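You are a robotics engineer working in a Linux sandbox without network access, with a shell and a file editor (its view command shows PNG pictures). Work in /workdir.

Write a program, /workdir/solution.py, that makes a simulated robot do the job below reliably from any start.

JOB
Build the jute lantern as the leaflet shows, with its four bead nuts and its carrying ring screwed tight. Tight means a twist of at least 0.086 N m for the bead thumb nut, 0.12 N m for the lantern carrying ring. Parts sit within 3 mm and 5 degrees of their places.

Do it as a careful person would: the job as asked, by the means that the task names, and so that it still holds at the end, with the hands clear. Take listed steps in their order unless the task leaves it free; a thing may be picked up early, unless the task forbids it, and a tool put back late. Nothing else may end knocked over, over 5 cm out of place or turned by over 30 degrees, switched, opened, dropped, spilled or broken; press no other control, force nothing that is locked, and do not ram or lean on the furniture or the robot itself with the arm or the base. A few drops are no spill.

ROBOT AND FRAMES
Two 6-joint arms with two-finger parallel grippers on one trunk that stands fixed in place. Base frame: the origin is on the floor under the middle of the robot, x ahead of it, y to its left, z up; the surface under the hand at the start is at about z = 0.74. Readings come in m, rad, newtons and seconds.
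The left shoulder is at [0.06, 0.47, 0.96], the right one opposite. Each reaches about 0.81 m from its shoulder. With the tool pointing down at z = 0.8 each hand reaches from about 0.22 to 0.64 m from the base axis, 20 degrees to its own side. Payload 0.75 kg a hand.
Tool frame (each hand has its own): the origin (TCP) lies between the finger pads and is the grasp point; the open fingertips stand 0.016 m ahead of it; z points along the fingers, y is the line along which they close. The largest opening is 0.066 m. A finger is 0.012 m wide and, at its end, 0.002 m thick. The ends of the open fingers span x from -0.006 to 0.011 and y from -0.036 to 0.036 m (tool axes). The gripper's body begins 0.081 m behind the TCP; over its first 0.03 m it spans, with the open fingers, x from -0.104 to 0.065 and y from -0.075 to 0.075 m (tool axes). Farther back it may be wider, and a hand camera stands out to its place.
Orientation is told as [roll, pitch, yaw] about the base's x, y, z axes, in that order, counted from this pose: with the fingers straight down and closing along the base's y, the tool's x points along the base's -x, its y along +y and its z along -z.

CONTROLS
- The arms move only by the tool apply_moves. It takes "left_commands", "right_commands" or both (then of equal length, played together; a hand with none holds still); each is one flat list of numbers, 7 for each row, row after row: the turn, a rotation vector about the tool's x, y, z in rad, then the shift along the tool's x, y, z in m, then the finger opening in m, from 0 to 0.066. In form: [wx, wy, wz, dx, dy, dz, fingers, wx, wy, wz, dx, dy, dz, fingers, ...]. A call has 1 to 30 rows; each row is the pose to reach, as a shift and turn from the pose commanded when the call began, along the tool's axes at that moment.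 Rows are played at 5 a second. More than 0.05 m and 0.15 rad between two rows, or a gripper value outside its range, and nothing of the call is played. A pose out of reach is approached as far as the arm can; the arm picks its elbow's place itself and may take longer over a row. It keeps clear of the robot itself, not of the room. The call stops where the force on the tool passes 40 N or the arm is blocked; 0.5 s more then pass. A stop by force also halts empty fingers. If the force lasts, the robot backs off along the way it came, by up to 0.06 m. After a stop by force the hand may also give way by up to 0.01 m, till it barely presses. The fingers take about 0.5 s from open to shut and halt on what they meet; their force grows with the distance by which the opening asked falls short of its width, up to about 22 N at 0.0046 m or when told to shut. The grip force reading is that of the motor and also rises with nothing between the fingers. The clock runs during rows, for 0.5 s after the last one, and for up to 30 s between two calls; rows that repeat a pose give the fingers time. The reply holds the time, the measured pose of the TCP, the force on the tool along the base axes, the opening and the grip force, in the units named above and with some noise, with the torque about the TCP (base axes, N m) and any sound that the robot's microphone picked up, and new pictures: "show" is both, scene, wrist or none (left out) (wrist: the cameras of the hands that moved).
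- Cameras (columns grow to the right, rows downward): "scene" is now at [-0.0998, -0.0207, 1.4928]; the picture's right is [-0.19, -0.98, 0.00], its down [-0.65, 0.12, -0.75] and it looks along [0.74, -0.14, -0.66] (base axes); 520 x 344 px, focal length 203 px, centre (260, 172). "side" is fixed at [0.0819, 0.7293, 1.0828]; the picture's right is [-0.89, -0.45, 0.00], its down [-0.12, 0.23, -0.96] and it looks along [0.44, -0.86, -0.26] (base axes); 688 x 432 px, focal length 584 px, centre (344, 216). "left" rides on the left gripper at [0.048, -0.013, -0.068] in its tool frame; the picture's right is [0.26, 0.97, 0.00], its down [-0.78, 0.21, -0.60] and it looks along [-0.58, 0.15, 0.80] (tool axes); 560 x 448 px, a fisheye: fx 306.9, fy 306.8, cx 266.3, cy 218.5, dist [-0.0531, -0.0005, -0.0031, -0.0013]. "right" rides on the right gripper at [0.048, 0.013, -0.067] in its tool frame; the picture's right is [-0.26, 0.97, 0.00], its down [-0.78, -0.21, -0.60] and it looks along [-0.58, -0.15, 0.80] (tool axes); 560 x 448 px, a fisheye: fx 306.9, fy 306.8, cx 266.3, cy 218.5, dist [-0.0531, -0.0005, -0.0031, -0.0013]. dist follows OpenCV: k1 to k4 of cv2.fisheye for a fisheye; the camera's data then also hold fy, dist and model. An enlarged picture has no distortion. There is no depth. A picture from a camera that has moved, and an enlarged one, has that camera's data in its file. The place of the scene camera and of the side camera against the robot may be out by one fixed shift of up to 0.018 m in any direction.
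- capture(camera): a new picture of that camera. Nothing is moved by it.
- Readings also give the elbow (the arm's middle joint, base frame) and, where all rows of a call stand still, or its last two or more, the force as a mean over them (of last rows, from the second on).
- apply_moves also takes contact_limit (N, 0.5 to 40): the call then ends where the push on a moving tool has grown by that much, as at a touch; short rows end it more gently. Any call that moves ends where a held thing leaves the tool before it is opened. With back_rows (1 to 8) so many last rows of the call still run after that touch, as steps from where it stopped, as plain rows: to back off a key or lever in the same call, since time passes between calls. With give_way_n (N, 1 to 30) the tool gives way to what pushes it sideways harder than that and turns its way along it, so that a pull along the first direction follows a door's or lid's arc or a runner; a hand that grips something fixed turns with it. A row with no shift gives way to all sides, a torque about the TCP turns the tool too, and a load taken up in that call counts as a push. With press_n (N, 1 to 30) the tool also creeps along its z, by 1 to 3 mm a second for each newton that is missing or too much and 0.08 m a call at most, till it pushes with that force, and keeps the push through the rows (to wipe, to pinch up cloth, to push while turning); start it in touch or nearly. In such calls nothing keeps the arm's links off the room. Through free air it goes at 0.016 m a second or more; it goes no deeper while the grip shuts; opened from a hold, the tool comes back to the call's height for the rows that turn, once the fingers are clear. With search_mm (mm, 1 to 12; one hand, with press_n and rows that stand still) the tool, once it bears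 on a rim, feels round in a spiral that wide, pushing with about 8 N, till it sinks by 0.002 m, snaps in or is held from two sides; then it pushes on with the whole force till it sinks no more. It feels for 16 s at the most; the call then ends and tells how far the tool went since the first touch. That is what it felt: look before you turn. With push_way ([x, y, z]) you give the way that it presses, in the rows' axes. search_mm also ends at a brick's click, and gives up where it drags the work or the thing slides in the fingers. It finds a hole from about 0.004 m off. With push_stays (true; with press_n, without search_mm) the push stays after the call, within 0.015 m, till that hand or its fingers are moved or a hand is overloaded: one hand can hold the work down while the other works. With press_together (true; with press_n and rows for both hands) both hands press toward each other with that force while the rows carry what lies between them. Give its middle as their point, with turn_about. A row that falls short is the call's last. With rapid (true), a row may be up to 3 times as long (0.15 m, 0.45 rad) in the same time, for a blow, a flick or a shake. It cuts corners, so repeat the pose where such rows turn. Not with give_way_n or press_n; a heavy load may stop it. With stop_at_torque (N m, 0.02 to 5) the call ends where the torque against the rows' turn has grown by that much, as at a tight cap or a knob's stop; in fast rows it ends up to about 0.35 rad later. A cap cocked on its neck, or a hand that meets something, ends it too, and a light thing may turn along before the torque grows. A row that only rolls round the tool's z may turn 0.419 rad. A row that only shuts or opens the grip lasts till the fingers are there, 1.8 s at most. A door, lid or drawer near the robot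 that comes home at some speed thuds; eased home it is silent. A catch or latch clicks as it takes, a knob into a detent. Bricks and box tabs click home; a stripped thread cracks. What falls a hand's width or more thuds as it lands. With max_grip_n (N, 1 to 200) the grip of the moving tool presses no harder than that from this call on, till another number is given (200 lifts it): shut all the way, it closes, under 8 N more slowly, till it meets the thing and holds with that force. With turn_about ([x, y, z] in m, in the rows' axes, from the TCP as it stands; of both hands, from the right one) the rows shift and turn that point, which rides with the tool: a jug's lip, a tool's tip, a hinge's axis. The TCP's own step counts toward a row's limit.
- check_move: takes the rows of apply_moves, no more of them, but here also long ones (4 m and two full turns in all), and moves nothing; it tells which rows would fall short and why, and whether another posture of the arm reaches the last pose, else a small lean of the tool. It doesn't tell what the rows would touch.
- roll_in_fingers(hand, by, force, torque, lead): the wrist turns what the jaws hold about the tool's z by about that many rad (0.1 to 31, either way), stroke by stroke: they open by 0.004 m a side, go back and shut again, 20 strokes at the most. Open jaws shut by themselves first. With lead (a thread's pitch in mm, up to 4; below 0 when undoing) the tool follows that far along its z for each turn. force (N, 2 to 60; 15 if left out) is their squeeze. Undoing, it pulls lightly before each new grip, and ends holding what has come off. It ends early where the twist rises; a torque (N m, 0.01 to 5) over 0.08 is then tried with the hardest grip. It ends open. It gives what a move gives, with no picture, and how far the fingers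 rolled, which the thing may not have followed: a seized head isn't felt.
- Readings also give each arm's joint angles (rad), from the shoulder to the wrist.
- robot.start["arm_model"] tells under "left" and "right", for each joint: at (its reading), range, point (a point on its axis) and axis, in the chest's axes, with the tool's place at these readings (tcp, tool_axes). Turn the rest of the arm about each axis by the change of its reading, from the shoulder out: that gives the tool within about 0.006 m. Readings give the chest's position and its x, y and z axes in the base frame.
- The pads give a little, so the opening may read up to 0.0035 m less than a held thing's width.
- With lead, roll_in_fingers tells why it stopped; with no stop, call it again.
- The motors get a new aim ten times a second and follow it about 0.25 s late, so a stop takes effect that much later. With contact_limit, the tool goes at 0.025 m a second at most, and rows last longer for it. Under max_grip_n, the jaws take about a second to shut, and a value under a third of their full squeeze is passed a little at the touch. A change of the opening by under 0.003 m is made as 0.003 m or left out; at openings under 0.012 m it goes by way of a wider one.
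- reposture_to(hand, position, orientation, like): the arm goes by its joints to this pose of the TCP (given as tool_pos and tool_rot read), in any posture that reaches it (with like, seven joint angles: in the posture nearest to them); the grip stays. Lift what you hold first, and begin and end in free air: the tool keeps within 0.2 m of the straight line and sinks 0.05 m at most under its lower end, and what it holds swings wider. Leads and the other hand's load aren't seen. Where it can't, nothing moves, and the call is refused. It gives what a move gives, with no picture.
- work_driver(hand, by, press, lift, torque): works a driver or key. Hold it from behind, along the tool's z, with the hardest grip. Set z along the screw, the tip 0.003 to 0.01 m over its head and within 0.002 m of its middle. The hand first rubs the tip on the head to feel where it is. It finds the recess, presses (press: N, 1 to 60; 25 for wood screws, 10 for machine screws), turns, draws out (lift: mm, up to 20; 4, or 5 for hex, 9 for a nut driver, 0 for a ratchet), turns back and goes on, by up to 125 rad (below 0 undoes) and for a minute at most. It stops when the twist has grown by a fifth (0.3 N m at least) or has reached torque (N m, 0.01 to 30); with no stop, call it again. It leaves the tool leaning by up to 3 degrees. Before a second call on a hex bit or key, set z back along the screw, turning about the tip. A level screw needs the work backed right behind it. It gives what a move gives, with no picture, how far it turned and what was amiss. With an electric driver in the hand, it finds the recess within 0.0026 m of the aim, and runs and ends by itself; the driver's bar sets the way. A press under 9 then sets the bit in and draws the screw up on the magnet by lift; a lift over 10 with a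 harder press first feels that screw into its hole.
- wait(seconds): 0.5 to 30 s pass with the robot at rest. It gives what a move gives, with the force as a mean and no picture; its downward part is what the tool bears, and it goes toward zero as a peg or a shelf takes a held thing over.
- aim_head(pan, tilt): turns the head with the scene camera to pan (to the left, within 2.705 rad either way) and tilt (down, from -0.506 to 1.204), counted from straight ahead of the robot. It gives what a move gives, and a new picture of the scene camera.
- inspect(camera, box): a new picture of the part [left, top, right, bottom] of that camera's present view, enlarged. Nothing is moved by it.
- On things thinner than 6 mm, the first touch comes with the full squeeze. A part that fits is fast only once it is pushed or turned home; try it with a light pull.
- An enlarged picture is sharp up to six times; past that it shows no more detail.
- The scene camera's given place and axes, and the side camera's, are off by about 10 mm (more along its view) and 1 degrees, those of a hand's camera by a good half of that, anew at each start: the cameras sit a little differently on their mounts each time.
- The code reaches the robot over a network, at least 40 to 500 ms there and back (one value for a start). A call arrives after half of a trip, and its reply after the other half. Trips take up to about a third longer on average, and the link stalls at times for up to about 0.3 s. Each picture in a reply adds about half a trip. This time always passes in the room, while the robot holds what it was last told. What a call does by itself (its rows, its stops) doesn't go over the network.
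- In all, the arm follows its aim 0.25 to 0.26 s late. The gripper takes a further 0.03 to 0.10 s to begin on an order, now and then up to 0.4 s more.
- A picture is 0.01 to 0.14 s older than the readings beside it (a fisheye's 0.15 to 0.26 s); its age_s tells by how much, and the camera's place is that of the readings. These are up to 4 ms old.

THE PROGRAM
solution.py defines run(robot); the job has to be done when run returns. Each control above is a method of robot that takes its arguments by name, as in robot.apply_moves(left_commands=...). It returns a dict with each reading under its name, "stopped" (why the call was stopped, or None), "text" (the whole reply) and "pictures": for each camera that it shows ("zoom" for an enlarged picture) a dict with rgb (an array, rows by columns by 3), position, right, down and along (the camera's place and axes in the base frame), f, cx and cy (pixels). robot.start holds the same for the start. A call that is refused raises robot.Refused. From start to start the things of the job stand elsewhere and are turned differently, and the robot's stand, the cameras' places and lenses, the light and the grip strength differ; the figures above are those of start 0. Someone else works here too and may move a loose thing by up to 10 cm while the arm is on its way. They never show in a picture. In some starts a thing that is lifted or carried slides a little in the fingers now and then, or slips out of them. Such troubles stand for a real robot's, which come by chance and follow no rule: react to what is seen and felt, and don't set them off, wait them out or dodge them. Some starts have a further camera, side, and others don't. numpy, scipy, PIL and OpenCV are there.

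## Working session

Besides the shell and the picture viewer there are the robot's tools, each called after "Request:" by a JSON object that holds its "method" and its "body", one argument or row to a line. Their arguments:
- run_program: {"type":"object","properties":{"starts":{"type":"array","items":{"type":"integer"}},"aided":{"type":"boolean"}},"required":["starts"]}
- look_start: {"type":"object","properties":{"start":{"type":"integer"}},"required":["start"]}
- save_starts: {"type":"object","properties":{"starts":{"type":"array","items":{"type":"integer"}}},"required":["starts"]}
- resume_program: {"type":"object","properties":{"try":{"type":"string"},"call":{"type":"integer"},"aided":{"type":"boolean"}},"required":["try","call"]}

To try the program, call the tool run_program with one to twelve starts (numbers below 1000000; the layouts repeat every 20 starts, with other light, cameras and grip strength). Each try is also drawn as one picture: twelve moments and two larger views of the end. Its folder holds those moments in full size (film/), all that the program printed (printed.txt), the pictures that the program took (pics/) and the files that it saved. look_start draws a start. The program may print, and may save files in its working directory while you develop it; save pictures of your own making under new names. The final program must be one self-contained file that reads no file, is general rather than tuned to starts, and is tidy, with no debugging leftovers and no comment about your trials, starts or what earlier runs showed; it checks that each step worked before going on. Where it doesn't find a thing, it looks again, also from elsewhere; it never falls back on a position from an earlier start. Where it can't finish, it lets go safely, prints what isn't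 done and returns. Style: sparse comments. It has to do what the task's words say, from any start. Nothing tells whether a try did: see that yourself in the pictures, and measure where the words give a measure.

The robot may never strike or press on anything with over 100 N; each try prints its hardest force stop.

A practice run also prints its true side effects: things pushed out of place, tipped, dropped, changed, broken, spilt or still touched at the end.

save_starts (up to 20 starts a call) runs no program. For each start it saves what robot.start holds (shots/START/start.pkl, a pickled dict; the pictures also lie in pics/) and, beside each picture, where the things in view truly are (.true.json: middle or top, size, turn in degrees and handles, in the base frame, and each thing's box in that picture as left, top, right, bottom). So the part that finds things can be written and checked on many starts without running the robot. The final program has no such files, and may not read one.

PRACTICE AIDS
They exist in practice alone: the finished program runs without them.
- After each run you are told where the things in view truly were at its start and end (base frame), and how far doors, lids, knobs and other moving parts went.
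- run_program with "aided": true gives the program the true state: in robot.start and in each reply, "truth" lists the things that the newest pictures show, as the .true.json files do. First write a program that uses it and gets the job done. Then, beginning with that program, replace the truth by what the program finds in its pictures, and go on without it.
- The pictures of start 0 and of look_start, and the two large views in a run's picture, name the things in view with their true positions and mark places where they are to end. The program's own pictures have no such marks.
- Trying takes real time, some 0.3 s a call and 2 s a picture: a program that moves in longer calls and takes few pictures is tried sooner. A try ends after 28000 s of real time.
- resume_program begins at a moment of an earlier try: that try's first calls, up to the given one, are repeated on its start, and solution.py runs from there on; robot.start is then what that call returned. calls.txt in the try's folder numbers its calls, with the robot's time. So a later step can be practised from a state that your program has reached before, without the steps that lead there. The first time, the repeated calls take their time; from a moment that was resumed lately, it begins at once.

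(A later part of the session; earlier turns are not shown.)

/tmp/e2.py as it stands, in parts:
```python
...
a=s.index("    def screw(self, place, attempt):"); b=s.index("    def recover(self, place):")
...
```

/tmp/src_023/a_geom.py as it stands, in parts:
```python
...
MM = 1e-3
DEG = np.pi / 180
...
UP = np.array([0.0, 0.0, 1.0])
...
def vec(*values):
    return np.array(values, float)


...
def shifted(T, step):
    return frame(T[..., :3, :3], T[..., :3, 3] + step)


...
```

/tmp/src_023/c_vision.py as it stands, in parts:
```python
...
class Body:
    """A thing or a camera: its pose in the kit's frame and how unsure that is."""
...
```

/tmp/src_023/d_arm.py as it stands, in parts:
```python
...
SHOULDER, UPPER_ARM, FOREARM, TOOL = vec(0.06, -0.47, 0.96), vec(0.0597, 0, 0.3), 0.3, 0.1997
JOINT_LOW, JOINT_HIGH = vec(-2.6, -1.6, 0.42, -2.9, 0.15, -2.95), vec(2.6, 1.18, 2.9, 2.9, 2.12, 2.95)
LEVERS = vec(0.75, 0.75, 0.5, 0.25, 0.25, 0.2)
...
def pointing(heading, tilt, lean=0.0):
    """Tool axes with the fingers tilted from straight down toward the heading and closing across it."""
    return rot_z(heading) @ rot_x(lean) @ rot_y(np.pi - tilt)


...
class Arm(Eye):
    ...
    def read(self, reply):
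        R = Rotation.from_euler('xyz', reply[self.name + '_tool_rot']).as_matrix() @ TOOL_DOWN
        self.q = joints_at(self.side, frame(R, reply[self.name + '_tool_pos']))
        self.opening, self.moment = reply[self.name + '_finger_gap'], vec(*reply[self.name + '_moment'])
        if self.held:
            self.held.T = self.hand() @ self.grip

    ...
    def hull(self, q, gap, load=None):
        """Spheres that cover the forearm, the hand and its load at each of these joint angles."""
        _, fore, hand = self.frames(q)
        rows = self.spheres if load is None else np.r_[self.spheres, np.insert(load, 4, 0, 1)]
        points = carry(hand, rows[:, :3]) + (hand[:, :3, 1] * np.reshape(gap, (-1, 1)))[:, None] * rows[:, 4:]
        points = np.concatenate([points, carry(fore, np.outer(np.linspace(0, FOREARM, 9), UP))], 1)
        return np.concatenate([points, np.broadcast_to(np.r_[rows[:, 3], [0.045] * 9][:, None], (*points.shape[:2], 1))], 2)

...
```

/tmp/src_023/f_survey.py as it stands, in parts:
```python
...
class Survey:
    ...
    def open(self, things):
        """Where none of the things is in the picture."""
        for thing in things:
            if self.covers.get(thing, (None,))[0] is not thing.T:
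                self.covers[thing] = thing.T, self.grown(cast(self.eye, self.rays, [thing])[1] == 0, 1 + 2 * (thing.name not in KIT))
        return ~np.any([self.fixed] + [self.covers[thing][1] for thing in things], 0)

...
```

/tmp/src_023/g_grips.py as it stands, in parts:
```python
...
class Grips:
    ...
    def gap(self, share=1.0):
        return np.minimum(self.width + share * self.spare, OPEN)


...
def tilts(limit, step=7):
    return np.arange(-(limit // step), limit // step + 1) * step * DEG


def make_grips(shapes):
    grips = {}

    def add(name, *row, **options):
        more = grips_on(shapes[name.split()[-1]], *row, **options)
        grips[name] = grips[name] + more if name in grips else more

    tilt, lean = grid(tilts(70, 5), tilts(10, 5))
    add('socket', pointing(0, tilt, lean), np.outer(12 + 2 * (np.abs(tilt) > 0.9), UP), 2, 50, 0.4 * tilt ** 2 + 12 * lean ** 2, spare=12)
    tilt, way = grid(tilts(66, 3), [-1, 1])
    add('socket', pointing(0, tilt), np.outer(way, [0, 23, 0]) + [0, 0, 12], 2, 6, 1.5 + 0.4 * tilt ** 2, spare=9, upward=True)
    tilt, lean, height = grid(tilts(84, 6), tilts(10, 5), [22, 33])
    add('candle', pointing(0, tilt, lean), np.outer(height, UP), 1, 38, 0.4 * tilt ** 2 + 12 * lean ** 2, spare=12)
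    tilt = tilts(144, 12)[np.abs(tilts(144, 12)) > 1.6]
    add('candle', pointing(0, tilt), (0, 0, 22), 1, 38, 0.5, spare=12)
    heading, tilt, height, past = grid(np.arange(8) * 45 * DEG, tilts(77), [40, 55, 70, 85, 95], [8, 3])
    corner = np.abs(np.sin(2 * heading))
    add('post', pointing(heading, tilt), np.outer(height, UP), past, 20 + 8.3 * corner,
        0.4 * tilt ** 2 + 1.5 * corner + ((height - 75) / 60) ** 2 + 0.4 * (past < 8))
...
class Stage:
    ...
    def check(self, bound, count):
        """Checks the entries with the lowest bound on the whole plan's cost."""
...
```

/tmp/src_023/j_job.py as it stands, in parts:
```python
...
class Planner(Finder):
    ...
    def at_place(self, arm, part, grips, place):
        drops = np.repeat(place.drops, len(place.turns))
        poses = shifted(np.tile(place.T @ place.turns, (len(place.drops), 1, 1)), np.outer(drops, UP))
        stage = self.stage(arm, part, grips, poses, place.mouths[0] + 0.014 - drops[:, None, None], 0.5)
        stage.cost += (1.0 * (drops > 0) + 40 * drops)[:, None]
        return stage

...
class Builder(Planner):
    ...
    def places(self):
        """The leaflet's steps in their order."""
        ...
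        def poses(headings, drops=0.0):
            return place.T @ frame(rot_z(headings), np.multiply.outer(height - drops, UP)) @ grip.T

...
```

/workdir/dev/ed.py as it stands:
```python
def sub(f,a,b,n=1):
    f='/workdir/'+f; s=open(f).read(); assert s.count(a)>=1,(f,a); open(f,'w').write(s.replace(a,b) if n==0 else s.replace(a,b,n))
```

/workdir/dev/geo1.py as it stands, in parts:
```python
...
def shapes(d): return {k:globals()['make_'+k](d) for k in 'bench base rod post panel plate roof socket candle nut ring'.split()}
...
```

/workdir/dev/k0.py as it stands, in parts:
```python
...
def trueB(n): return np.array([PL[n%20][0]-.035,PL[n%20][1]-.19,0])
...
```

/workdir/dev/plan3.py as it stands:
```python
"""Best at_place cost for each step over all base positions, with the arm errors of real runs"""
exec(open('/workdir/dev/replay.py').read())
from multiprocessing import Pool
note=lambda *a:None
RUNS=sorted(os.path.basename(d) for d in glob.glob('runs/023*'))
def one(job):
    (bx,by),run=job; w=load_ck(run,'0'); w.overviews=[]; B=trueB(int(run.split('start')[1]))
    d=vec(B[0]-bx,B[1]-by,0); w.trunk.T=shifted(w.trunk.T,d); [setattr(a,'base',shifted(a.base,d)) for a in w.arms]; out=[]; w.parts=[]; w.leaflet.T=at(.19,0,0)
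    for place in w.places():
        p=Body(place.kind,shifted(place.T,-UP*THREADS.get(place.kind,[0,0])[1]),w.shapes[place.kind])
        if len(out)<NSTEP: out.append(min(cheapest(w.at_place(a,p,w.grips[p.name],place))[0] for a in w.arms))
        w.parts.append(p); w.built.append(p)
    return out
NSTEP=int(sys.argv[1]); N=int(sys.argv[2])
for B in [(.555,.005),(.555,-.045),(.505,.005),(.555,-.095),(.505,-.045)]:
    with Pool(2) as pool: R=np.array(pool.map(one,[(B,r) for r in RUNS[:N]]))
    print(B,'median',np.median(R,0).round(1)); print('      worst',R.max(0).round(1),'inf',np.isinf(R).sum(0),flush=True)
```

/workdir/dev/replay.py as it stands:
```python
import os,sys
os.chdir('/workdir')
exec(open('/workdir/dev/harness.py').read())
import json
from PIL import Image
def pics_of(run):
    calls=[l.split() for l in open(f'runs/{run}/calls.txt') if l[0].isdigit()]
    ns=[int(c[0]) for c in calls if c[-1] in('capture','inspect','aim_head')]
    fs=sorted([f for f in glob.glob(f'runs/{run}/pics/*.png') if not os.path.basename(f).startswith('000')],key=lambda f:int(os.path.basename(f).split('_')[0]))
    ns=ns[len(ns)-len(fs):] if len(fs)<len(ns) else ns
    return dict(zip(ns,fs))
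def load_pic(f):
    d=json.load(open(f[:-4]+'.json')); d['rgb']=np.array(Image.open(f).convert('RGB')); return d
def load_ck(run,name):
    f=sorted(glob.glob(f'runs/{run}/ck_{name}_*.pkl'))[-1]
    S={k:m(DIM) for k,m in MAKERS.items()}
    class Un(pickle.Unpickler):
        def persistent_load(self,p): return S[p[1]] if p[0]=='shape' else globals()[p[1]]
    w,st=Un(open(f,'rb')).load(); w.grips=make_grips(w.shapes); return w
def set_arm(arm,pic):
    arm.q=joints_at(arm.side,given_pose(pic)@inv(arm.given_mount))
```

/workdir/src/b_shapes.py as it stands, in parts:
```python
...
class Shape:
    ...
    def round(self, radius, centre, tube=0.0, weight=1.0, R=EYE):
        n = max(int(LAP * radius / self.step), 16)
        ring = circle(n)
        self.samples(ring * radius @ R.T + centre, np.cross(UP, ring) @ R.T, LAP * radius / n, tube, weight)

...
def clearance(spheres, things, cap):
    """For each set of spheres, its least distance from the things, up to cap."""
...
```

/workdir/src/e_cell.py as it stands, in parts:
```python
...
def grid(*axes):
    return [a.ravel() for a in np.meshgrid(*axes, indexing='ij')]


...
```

```bash
cd /workdir && cat > /tmp/t4.py <<'EOF'
exec(open('/workdir/dev/replay.py').read())
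note=lambda *a:None
run='023_start121'
for bx,by in ((.555,-.045),(.555,.005)):
    w=load_ck(run,'0'); B=trueB(121); d=vec(B[0]-bx,B[1]-by,0); w.trunk.T=shifted(w.trunk.T,d); [setattr(a,'base',shifted(a.base,d)) for a in w.arms]; w.parts=[]
    place=next(w.places()); p=Body('socket',place.T,w.shapes['socket']); G=w.grips['socket']; print(bx,by)
    for arm in w.arms:
        st=w.at_place(arm,p,G,place); c0=st.cost.copy(); st.check(st.cost,10**6); tot=st.cost+G.cost; seen=set()
        for f in np.argsort(tot,axis=None)[:400]:
            k,j=np.unravel_index(f,tot.shape)
            if not np.isfinite(tot[k,j]): break
            T=st.poses[k]@G.T[j]; key=(G.width[j],round(np.arccos(-T[2,2])/DEG/10))
            if key in seen: continue
            seen.add(key); q=st.q[:,k,j]; H=arm.hull(q,G[j].gap(.5)); each=clearance(H[:,:,None],st.things,.012); n,i=np.unravel_index(each.argmin(),each.shape)
            print(' ',arm.name,f'cost {tot[k,j]:.1f} w {G.width[j]} tilt {np.arccos(-T[2,2])/DEG:.0f} head {np.arctan2(T[1,2],T[0,2])/DEG:.0f} camup {T[2,0]>0} drop {st.poses[k][2,3]/MM-12:.0f} q',q[0].round(2),f'room {each.min()/MM:.1f} n{n}',arm.spheres[min(i,len(arm.spheres)-1)][:4]/MM)
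EOF
OPENBLAS_NUM_THREADS=1 python3 /tmp/t4.py; sed -n '/^def make_socket/,/^def make_nut/p' src/b_shapes.py; sed -n '/^DIM/,/^$/p' src/b_shapes.py
```

```text
0.555 -0.045
  right cost 7.1 w 0.006 tilt 18 head 48 camup False drop 3 q [ 0.73  1.12  0.64  0.04  1.09 -0.16] room -0.6 n0 [  14.3  -17.3 -117.3   13. ]
  right cost 9.7 w 0.05 tilt 70 head 68 camup False drop 3 q [ 0.51  0.99  1.41  2.05  0.75 -2.39] room -1.9 n0 [ 59.8   8.7 -70.2   8. ]
  left cost 9.8 w 0.05 tilt 70 head -68 camup False drop 3 q [ 0.69  1.12  1.1   1.97  0.53 -2.18] room -1.9 n0 [ 59.8  -8.7 -70.2   8. ]
0.555 0.005
  right cost 9.8 w 0.05 tilt 70 head 68 camup False drop 3 q [ 0.6   1.06  1.25  2.04  0.65 -2.3 ] room -1.9 n0 [ 59.8   8.7 -70.2   8. ]
  left cost 9.7 w 0.05 tilt 70 head -68 camup False drop 3 q [ 0.61  1.04  1.3   2.03  0.63 -2.31] room -1.9 n0 [ 59.8  -8.7 -70.2   8. ]
def make_socket(d):
    s = Shape()
    s.drum(d['sock'], 0, d['sock_h'], 'brass', sides=28, side='steel', hard=False)
    s.drum(d['sock_in'], 0.1, d['sock_floor'], 'steel', sides=12)
    spokes = circle(16)
    for k in range(16):
        s.solid([spokes[j] * r + UP * z for j in (k - 1, k) for r in (d['sock_in'] + 0.2, d['sock'] - 0.2)
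                 for z in (0.1, d['sock_h'] - 0.1)], 'steel')
    s.drum(d['sock_in'], 1, d['sock_h'] + 0.02, 'steel', sides=28, hard=False)
    s.line((0, 0, 0), (0, 0, d['sock_h']), d['sock'])
    for radius, z in ((d['sock'], 0), (d['sock'], d['sock_h']), (d['sock_in'], d['sock_h'])):
        s.round(radius, (0, 0, z))
    return s.finish()


def make_candle(d):
    s = Shape()
    s.drum(d['wax'], 0, d['wax_h'], 'wax', sides=24)
    s.drum(3.5, d['wax_h'], 57, 'brass', top=1.5, sides=8)
    s.line((0, 0, 0), (0, 0, d['wax_h']), d['wax'])
    for z in (0, d['wax_h']):
        s.round(d['wax'], (0, 0, z))
    return s.finish()


def make_nut(d):
DIM = dict(rod=46.0, rod_r=2.35, rod_top=141.0, thread=122.0, base=61.8, deck=18.0, pocket=10.3, recess=25.6,
           cr_out=72.0, cr_in=63.0, cr_h=10.0, cr_l=39.0, cr_m=8.0, mat_x0=-190.0, mat_x1=129.0, mat_y=389.5, mat_t=9.0,
           st_l=48.0, st_w=11.1, st_h=16.0,
           post=10.0, post_h=106.0, groove=3.0, groove_in=5.7, bore=2.9,
           pan_w=39.5, pan_t=2.5, pan_h=98.0, pan_f=8.8, plate=61.9, plate_t=8.0, window=31.6, hole=3.0,
           roof=65.6, eave=30.0, eave_lo=26.3, peak=13.5, peak_z=55.5, band0=55.5, band1=49.0, knob=15.0, knob_z=67.0,
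           stud=2.9, stud_z=77.0, plug=31.0,
           sock=25.0, sock_in=21.0, sock_h=18.0, sock_floor=3.0, wax=19.0, wax_h=39.0,
           bead=10.65, bead_h=7.65, bead_n=3.5, bead_hole=2.95, ring=15.9, ring_t=3.9, ring_z=32.0, hub=12.0, hub_h=12.0)
# The stands, pegs and strips that are fixed to the mat.
HOLDERS = dict(panel=[(x, y, 2) for x in (-20, 80) for y in (-335, 335)], post=[(-130, y, 0) for y in (-200, -135, 135, 200)],
               plate=[(35, 190, 8)])
```

```bash
cd /workdir && cat > /tmp/e.py <<'EOF'
exec(open('/workdir/dev/ed.py').read())
sub('src/g_grips.py','''    tilt, lean = grid(tilts(70, 5), tilts(10, 5))
    add('socket', pointing(0, tilt, lean), np.outer(12 + 2 * (np.abs(tilt) > 0.9), UP), 2, 50, 0.4 * tilt ** 2 + 12 * lean ** 2, spare=12)
    tilt, way = grid(tilts(66, 3), [-1, 1])
''','''    tilt, lean = grid(tilts(70, 5), tilts(10, 5))
    add('socket', pointing(0, tilt, lean), np.outer(12 + 2.5 * (np.abs(tilt) > 0.9), UP), 2, 50, 0.4 * tilt ** 2 + 12 * lean ** 2, spare=12)
    tilt, way = grid(np.union1d(tilts(22, 1), tilts(60, 6)), [-1, 1])
''')
EOF
python3 /tmp/e.py; OPENBLAS_NUM_THREADS=1 python3 dev/plan3.py 1 12; sed -i 's/2.6, 1.18, 2.9/2.6, 1.195, 2.9/' src/d_arm.py;  OPENBLAS_NUM_THREADS=1 python3 dev/plan3.py 1 12; OPENBLAS_NUM_THREADS=1 python3 /tmp/t4.py; grep -n "leeway" src/*.py | cut -c1-170; sed -n '/^def packed/,/^$/p' src/*.py
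```

```text
(0.555, 0.005) median [8.]
      worst [8.1] inf [0]
(0.555, -0.045) median [3.6]
      worst [7.3] inf [0]
(0.505, 0.005) median [2.5]
      worst [2.7] inf [0]
(0.555, -0.095) median [2.3]
      worst [2.4] inf [0]
(0.505, -0.045) median [2.]
      worst [2.3] inf [0]
(0.555, 0.005) median [8.]
      worst [8.] inf [0]
(0.555, -0.045) median [2.7]
      worst [7.2] inf [0]
(0.505, 0.005) median [2.5]
      worst [2.6] inf [0]
(0.555, -0.095) median [2.3]
      worst [2.4] inf [0]
(0.505, -0.045) median [1.9]
      worst [2.3] inf [0]
0.555 -0.045
  right cost 3.5 w 0.006 tilt 16 head 60 camup False drop 0 q [ 0.71  1.16  0.56  0.1   1.18 -0.4 ] room 1.2 n4 [  14.3    -5.77 -117.3    13.  ]
  right cost 3.9 w 0.006 tilt 15 head 60 camup False drop 3 q [ 0.71  1.19  0.48  0.09  1.24 -0.39] room 2.9 n0 [ 43.5   9.1 -85.6  10. ]
  right cost 8.0 w 0.05 tilt 70 head 68 camup False drop 3 q [ 0.51  0.99  1.41  2.05  0.75 -2.38] room -1.4 n0 [ 59.8   8.7 -70.2   8. ]
  left cost 8.1 w 0.05 tilt 70 head -68 camup False drop 3 q [ 0.69  1.12  1.1   1.97  0.53 -2.18] room -1.4 n0 [ 59.8  -8.7 -70.2   8. ]
0.555 0.005
  right cost 8.0 w 0.05 tilt 70 head 68 camup False drop 3 q [ 0.6   1.06  1.25  2.04  0.65 -2.3 ] room -1.4 n0 [ 59.8   8.7 -70.2   8. ]
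  left cost 8.0 w 0.05 tilt 70 head -68 camup False drop 3 q [ 0.61  1.03  1.3   2.03  0.63 -2.31] room -1.4 n0 [ 59.8  -8.7 -70.2   8. ]
src/d_arm.py:37:def leeway(q):
src/d_arm.py:215:        fine = np.minimum.accumulate((leeway(path) > -0.09) & (np.abs(np.diff(np.r_[[self.q], path], axis=0)).max(1) < 0.8))
src/e_cell.py:69:        nodes = np.r_[ends, nodes[2:][leeway(nodes[2:]) > 0]]
src/e_cell.py:122:        cost = wish(heading, rise, far) + 0.5 * norm((q - arm.q) * LEVERS, axis=1) + np.where(leeway(q) > 0.03, 0, np.inf)
src/g_grips.py:100:        free = np.maximum(leeway(self.q).min(0), -1)
src/h_hands.py:280:            fine = (leeway(q) > 0.03) & (np.abs(q - np.roll(q, 1, 0)).max(1) < 0.2)
src/h_hands.py:281:            fine &= leeway(arm.solve(shifted(poses, poses[:, :3, :3] @ grip.out))) > 0
src/j_job.py:283:            headings = headings[leeway(arm.solve(poses(headings))) > -0.02]
def packed(low, high, radius):
    """Spheres (x, y, z, r) that line a box."""
    inset = np.minimum(0.7 * radius, (vec(*high) - low) / 2)
    axes = [np.linspace(a, b, int(np.ceil((b - a) / (1.3 * radius))) + 1) for a, b in zip(low + inset, high - inset)]
    return vec(*[(*p, radius) for p in itertools.product(*axes) if any(x in (a[0], a[-1]) for x, a in zip(p, axes))])
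```

```bash
cd /workdir && wc -l src/*.py
```

```text
   147 src/a_geom.py
   374 src/b_shapes.py
   261 src/c_vision.py
   235 src/d_arm.py
   192 src/e_cell.py
   146 src/f_survey.py
   132 src/g_grips.py
   289 src/h_hands.py
   204 src/i_find.py
   399 src/j_job.py
  2379 total
```

```bash
cd /workdir && cat src/g_grips.py
```

```text
# ---------------------------------------------------------------- grips, and the choice among them

TIP = vec(3.9, 0, 16) * MM


def spins(count):
    return frame(rot_z(np.arange(count) * LAP / count))


class Grips:
    """A table of ways to hold a part: the hand's pose T in the part's frame, the width held, the way out and a cost."""

    def __init__(self, **columns):
        vars(self).update(columns)

    def __getitem__(self, rows):
        return Grips(**{name: column[rows] for name, column in vars(self).items()})

    def __add__(self, more):
        return Grips(**{name: np.concatenate([column, getattr(more, name)]) for name, column in vars(self).items()})

    def gap(self, share=1.0):
        return np.minimum(self.width + share * self.spare, OPEN)


def grips_on(shape, R, point, past, width, cost, spare=14, upward=False):
    """The fingertips go past the point by so many mm, open wider than the part by spare, and leave backward or upward."""
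    each = np.ones(len(R))
    tip = (point + R[:, :, 2] * np.reshape(past, (-1, 1))) * MM
    away = np.outer(each, UP) if upward else -R[:, :, 2]
    inside = np.where(away > 0, shape.corners.max(0) - tip, tip - shape.corners.min(0)) + 5 * MM * np.abs(R[:, :, 0])
    back = (inside / np.maximum(np.abs(away), 1e-6)).min(1) + 0.02
    grips = Grips(T=frame(R, tip - R @ TIP), out=(away[:, None] @ R)[:, 0] * back[:, None],
                  width=width * each * MM, spare=spare * each * MM, cost=cost * each)
    hand = hand_spheres(1)
    points = carry(grips.T, hand[:, :3]) + (R[:, :, 1] * grips.gap(0.5)[:, None])[:, None] * hand[:, 4:]
    return grips[clearance(np.insert(points, 3, hand[:, 3], 2), [Body('part', frame(), shape)], MM) > 0]


def tilts(limit, step=7):
    return np.arange(-(limit // step), limit // step + 1) * step * DEG


def make_grips(shapes):
    grips = {}

    def add(name, *row, **options):
        more = grips_on(shapes[name.split()[-1]], *row, **options)
        grips[name] = grips[name] + more if name in grips else more

    tilt, lean = grid(tilts(70, 5), tilts(10, 5))
    add('socket', pointing(0, tilt, lean), np.outer(12 + 2.5 * (np.abs(tilt) > 0.9), UP), 2, 50, 0.4 * tilt ** 2 + 12 * lean ** 2, spare=12)
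    tilt, way = grid(np.union1d(tilts(22, 1), tilts(60, 6)), [-1, 1])
    add('socket', pointing(0, tilt), np.outer(way, [0, 23, 0]) + [0, 0, 12], 2, 6, 1.5 + 0.4 * tilt ** 2, spare=9, upward=True)
    tilt, lean, height = grid(tilts(84, 6), tilts(10, 5), [22, 33])
    add('candle', pointing(0, tilt, lean), np.outer(height, UP), 1, 38, 0.4 * tilt ** 2 + 12 * lean ** 2, spare=12)
    tilt = tilts(144, 12)[np.abs(tilts(144, 12)) > 1.6]
    add('candle', pointing(0, tilt), (0, 0, 22), 1, 38, 0.5, spare=12)
    heading, tilt, height, past = grid(np.arange(8) * 45 * DEG, tilts(77), [40, 55, 70, 85, 95], [8, 3])
    corner = np.abs(np.sin(2 * heading))
    add('post', pointing(heading, tilt), np.outer(height, UP), past, 20 + 8.3 * corner,
        0.4 * tilt ** 2 + 1.5 * corner + ((height - 75) / 60) ** 2 + 0.4 * (past < 8))
    tilt, along, height = grid(tilts(84), [-30, -18, 0, 18, 30], [78, 90])
    add('panel', pointing(np.pi / 2, tilt), np.c_[0 * along, along, height], 5, 5, 0.4 * tilt ** 2 + (along / 45) ** 2, spare=11)
    tilt, way, height = grid(vec(49, 63, 77, 91) * DEG, [-1, 1], [45, 62])
    add('panel', pointing(np.pi / 2, way * tilt), np.c_[0 * way, -30 * way, height], 5, 5, 0.6 + 0.4 * tilt ** 2, spare=11)
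    tilt, way, along = grid(tilts(63), [-1, 1], [-14, 0, 14])
    add('plate', pointing(0, tilt), np.c_[along, way * 46.75, 0 * way + 3], 1, 30.3, 0.4 * tilt ** 2 + (along / 20) ** 2, upward=True)
    heading, tilt = grid(np.arange(0, 90, 10) * DEG, tilts(70))
    add('roof', pointing(heading, tilt), (0, 0, 62), 2, 2 * DIM['knob'], 0.4 * tilt ** 2)
    tilt = tilts(77)
    add('nut', pointing(0, tilt), (0, 0, 0), 3.5, 20.5, 0.4 * tilt ** 2)
    add('nut', pointing(0, tilt), (0, 0, 0), 1.0, 20.5, 1 + 0.4 * tilt ** 2, spare=9)
    tilt, loop = tilts(112), 2 * (DIM['ring'] + DIM['ring_t'])
    add('ring', pointing(np.pi / 2, tilt), (0, 0, DIM['ring_z']), 2.5, loop, 0.2 * tilt ** 2)
    tilt = tilt[np.abs(tilt) > 1.1]
    add('ring', pointing(np.pi / 2, tilt), (0, 0, 6.5), 3, 2 * DIM['hub'], 0.3 + 0.2 * tilt ** 2)
    tilt = tilts(70, 10)
    add('turn nut', pointing(0, tilt), (0, 0, 0.5), 3.5, 20.5, 0.5 * tilt ** 2, spare=9)
    add('turn ring', pointing(np.pi / 2, tilt), (0, 0, DIM['ring_z']), 4, loop, 0.5 * tilt ** 2, spare=18)
    return grips


# The turns that leave a part as it is; some may also be taken up the other way round.
TURNS = dict(socket=spins(60), candle=spins(48), post=spins(1), panel=spins(2), plate=spins(4), roof=spins(4), nut=spins(24),
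             ring=spins(2))
FLIPS = dict(post=frame(turn(np.pi * unit(vec(1, 1, 0))), UP * DIM['post_h'] * MM), nut=frame(rot_x(np.pi)))


class Stage:
    """The cost of each grip on a part at each of its poses, for one arm; room for the hand is checked on demand."""

    def __init__(self, arm, grips, poses, rise, things, spare=1.0, lax=False):
        self.arm, self.grips, self.poses, self.things, self.gap = arm, grips, poses, things, grips.gap(spare)
        self.least = -(4 if lax else 2) * MM
        T = poses[:, None] @ grips.T
        back = (T[..., :3, :3] @ grips.out[..., None])[..., 0]
        self.q = np.stack([arm.solve(shifted(T, step)) for step in (0, back, back / 2, UP * rise, UP * rise / 3)])
        free = np.maximum(leeway(self.q).min(0), -1)
        fine = (free > -0.05 * lax) & (np.abs(self.q - self.q[0]).max((0, 3)) < 1.2)
        self.cost = np.where(fine, 0.5 * np.exp(-free / 0.12) + 0.03 * self.q[0, ..., 3] ** 2, np.inf)
        self.checked = ~fine

    def check(self, bound, count):
        """Checks the entries with the lowest bound on the whole plan's cost."""
        bound = np.where(self.checked, np.inf, bound)
        k, j = np.unravel_index(np.argsort(bound, axis=None)[:min(np.isfinite(bound).sum(), count)], bound.shape)
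        room = np.full(len(k), 0.012)
        for n, q in enumerate(self.q):
            live = room > self.least
            if live.any():
                gap = self.gap[j[live]] if n < 3 else self.grips.width[j[live]]
                room[live] = np.minimum(room[live], clearance(self.arm.hull(q[k[live], j[live]], gap), self.things, 0.012))
        self.cost[k, j] += np.where(room > self.least, 3 * np.exp(-np.maximum(room, self.least) / (2 * MM)), np.inf)
        self.checked[k, j] = True


def cheapest(*stages, limit=np.inf):
    """The cheapest grip that serves all the stages: its cost, its row and the part's pose at each stage."""
    for n in range(200):
        lows = [stage.cost.min(0) for stage in stages]
        total = stages[0].grips.cost + sum(lows)
        j = int(total.argmin())
        picks = [int(stage.cost[:, j].argmin()) for stage in stages]
        if not total[j] < limit:
            break
        if all(stage.checked[k, j] for stage, k in zip(stages, picks)):
            return total[j], j, [stage.poses[k] for stage, k in zip(stages, picks)]
        for stage, low in zip(stages, lows):
            stage.check(stage.cost + total - np.where(np.isfinite(low), low, 0), 100 + 20 * n)
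    return np.inf, None, None
```

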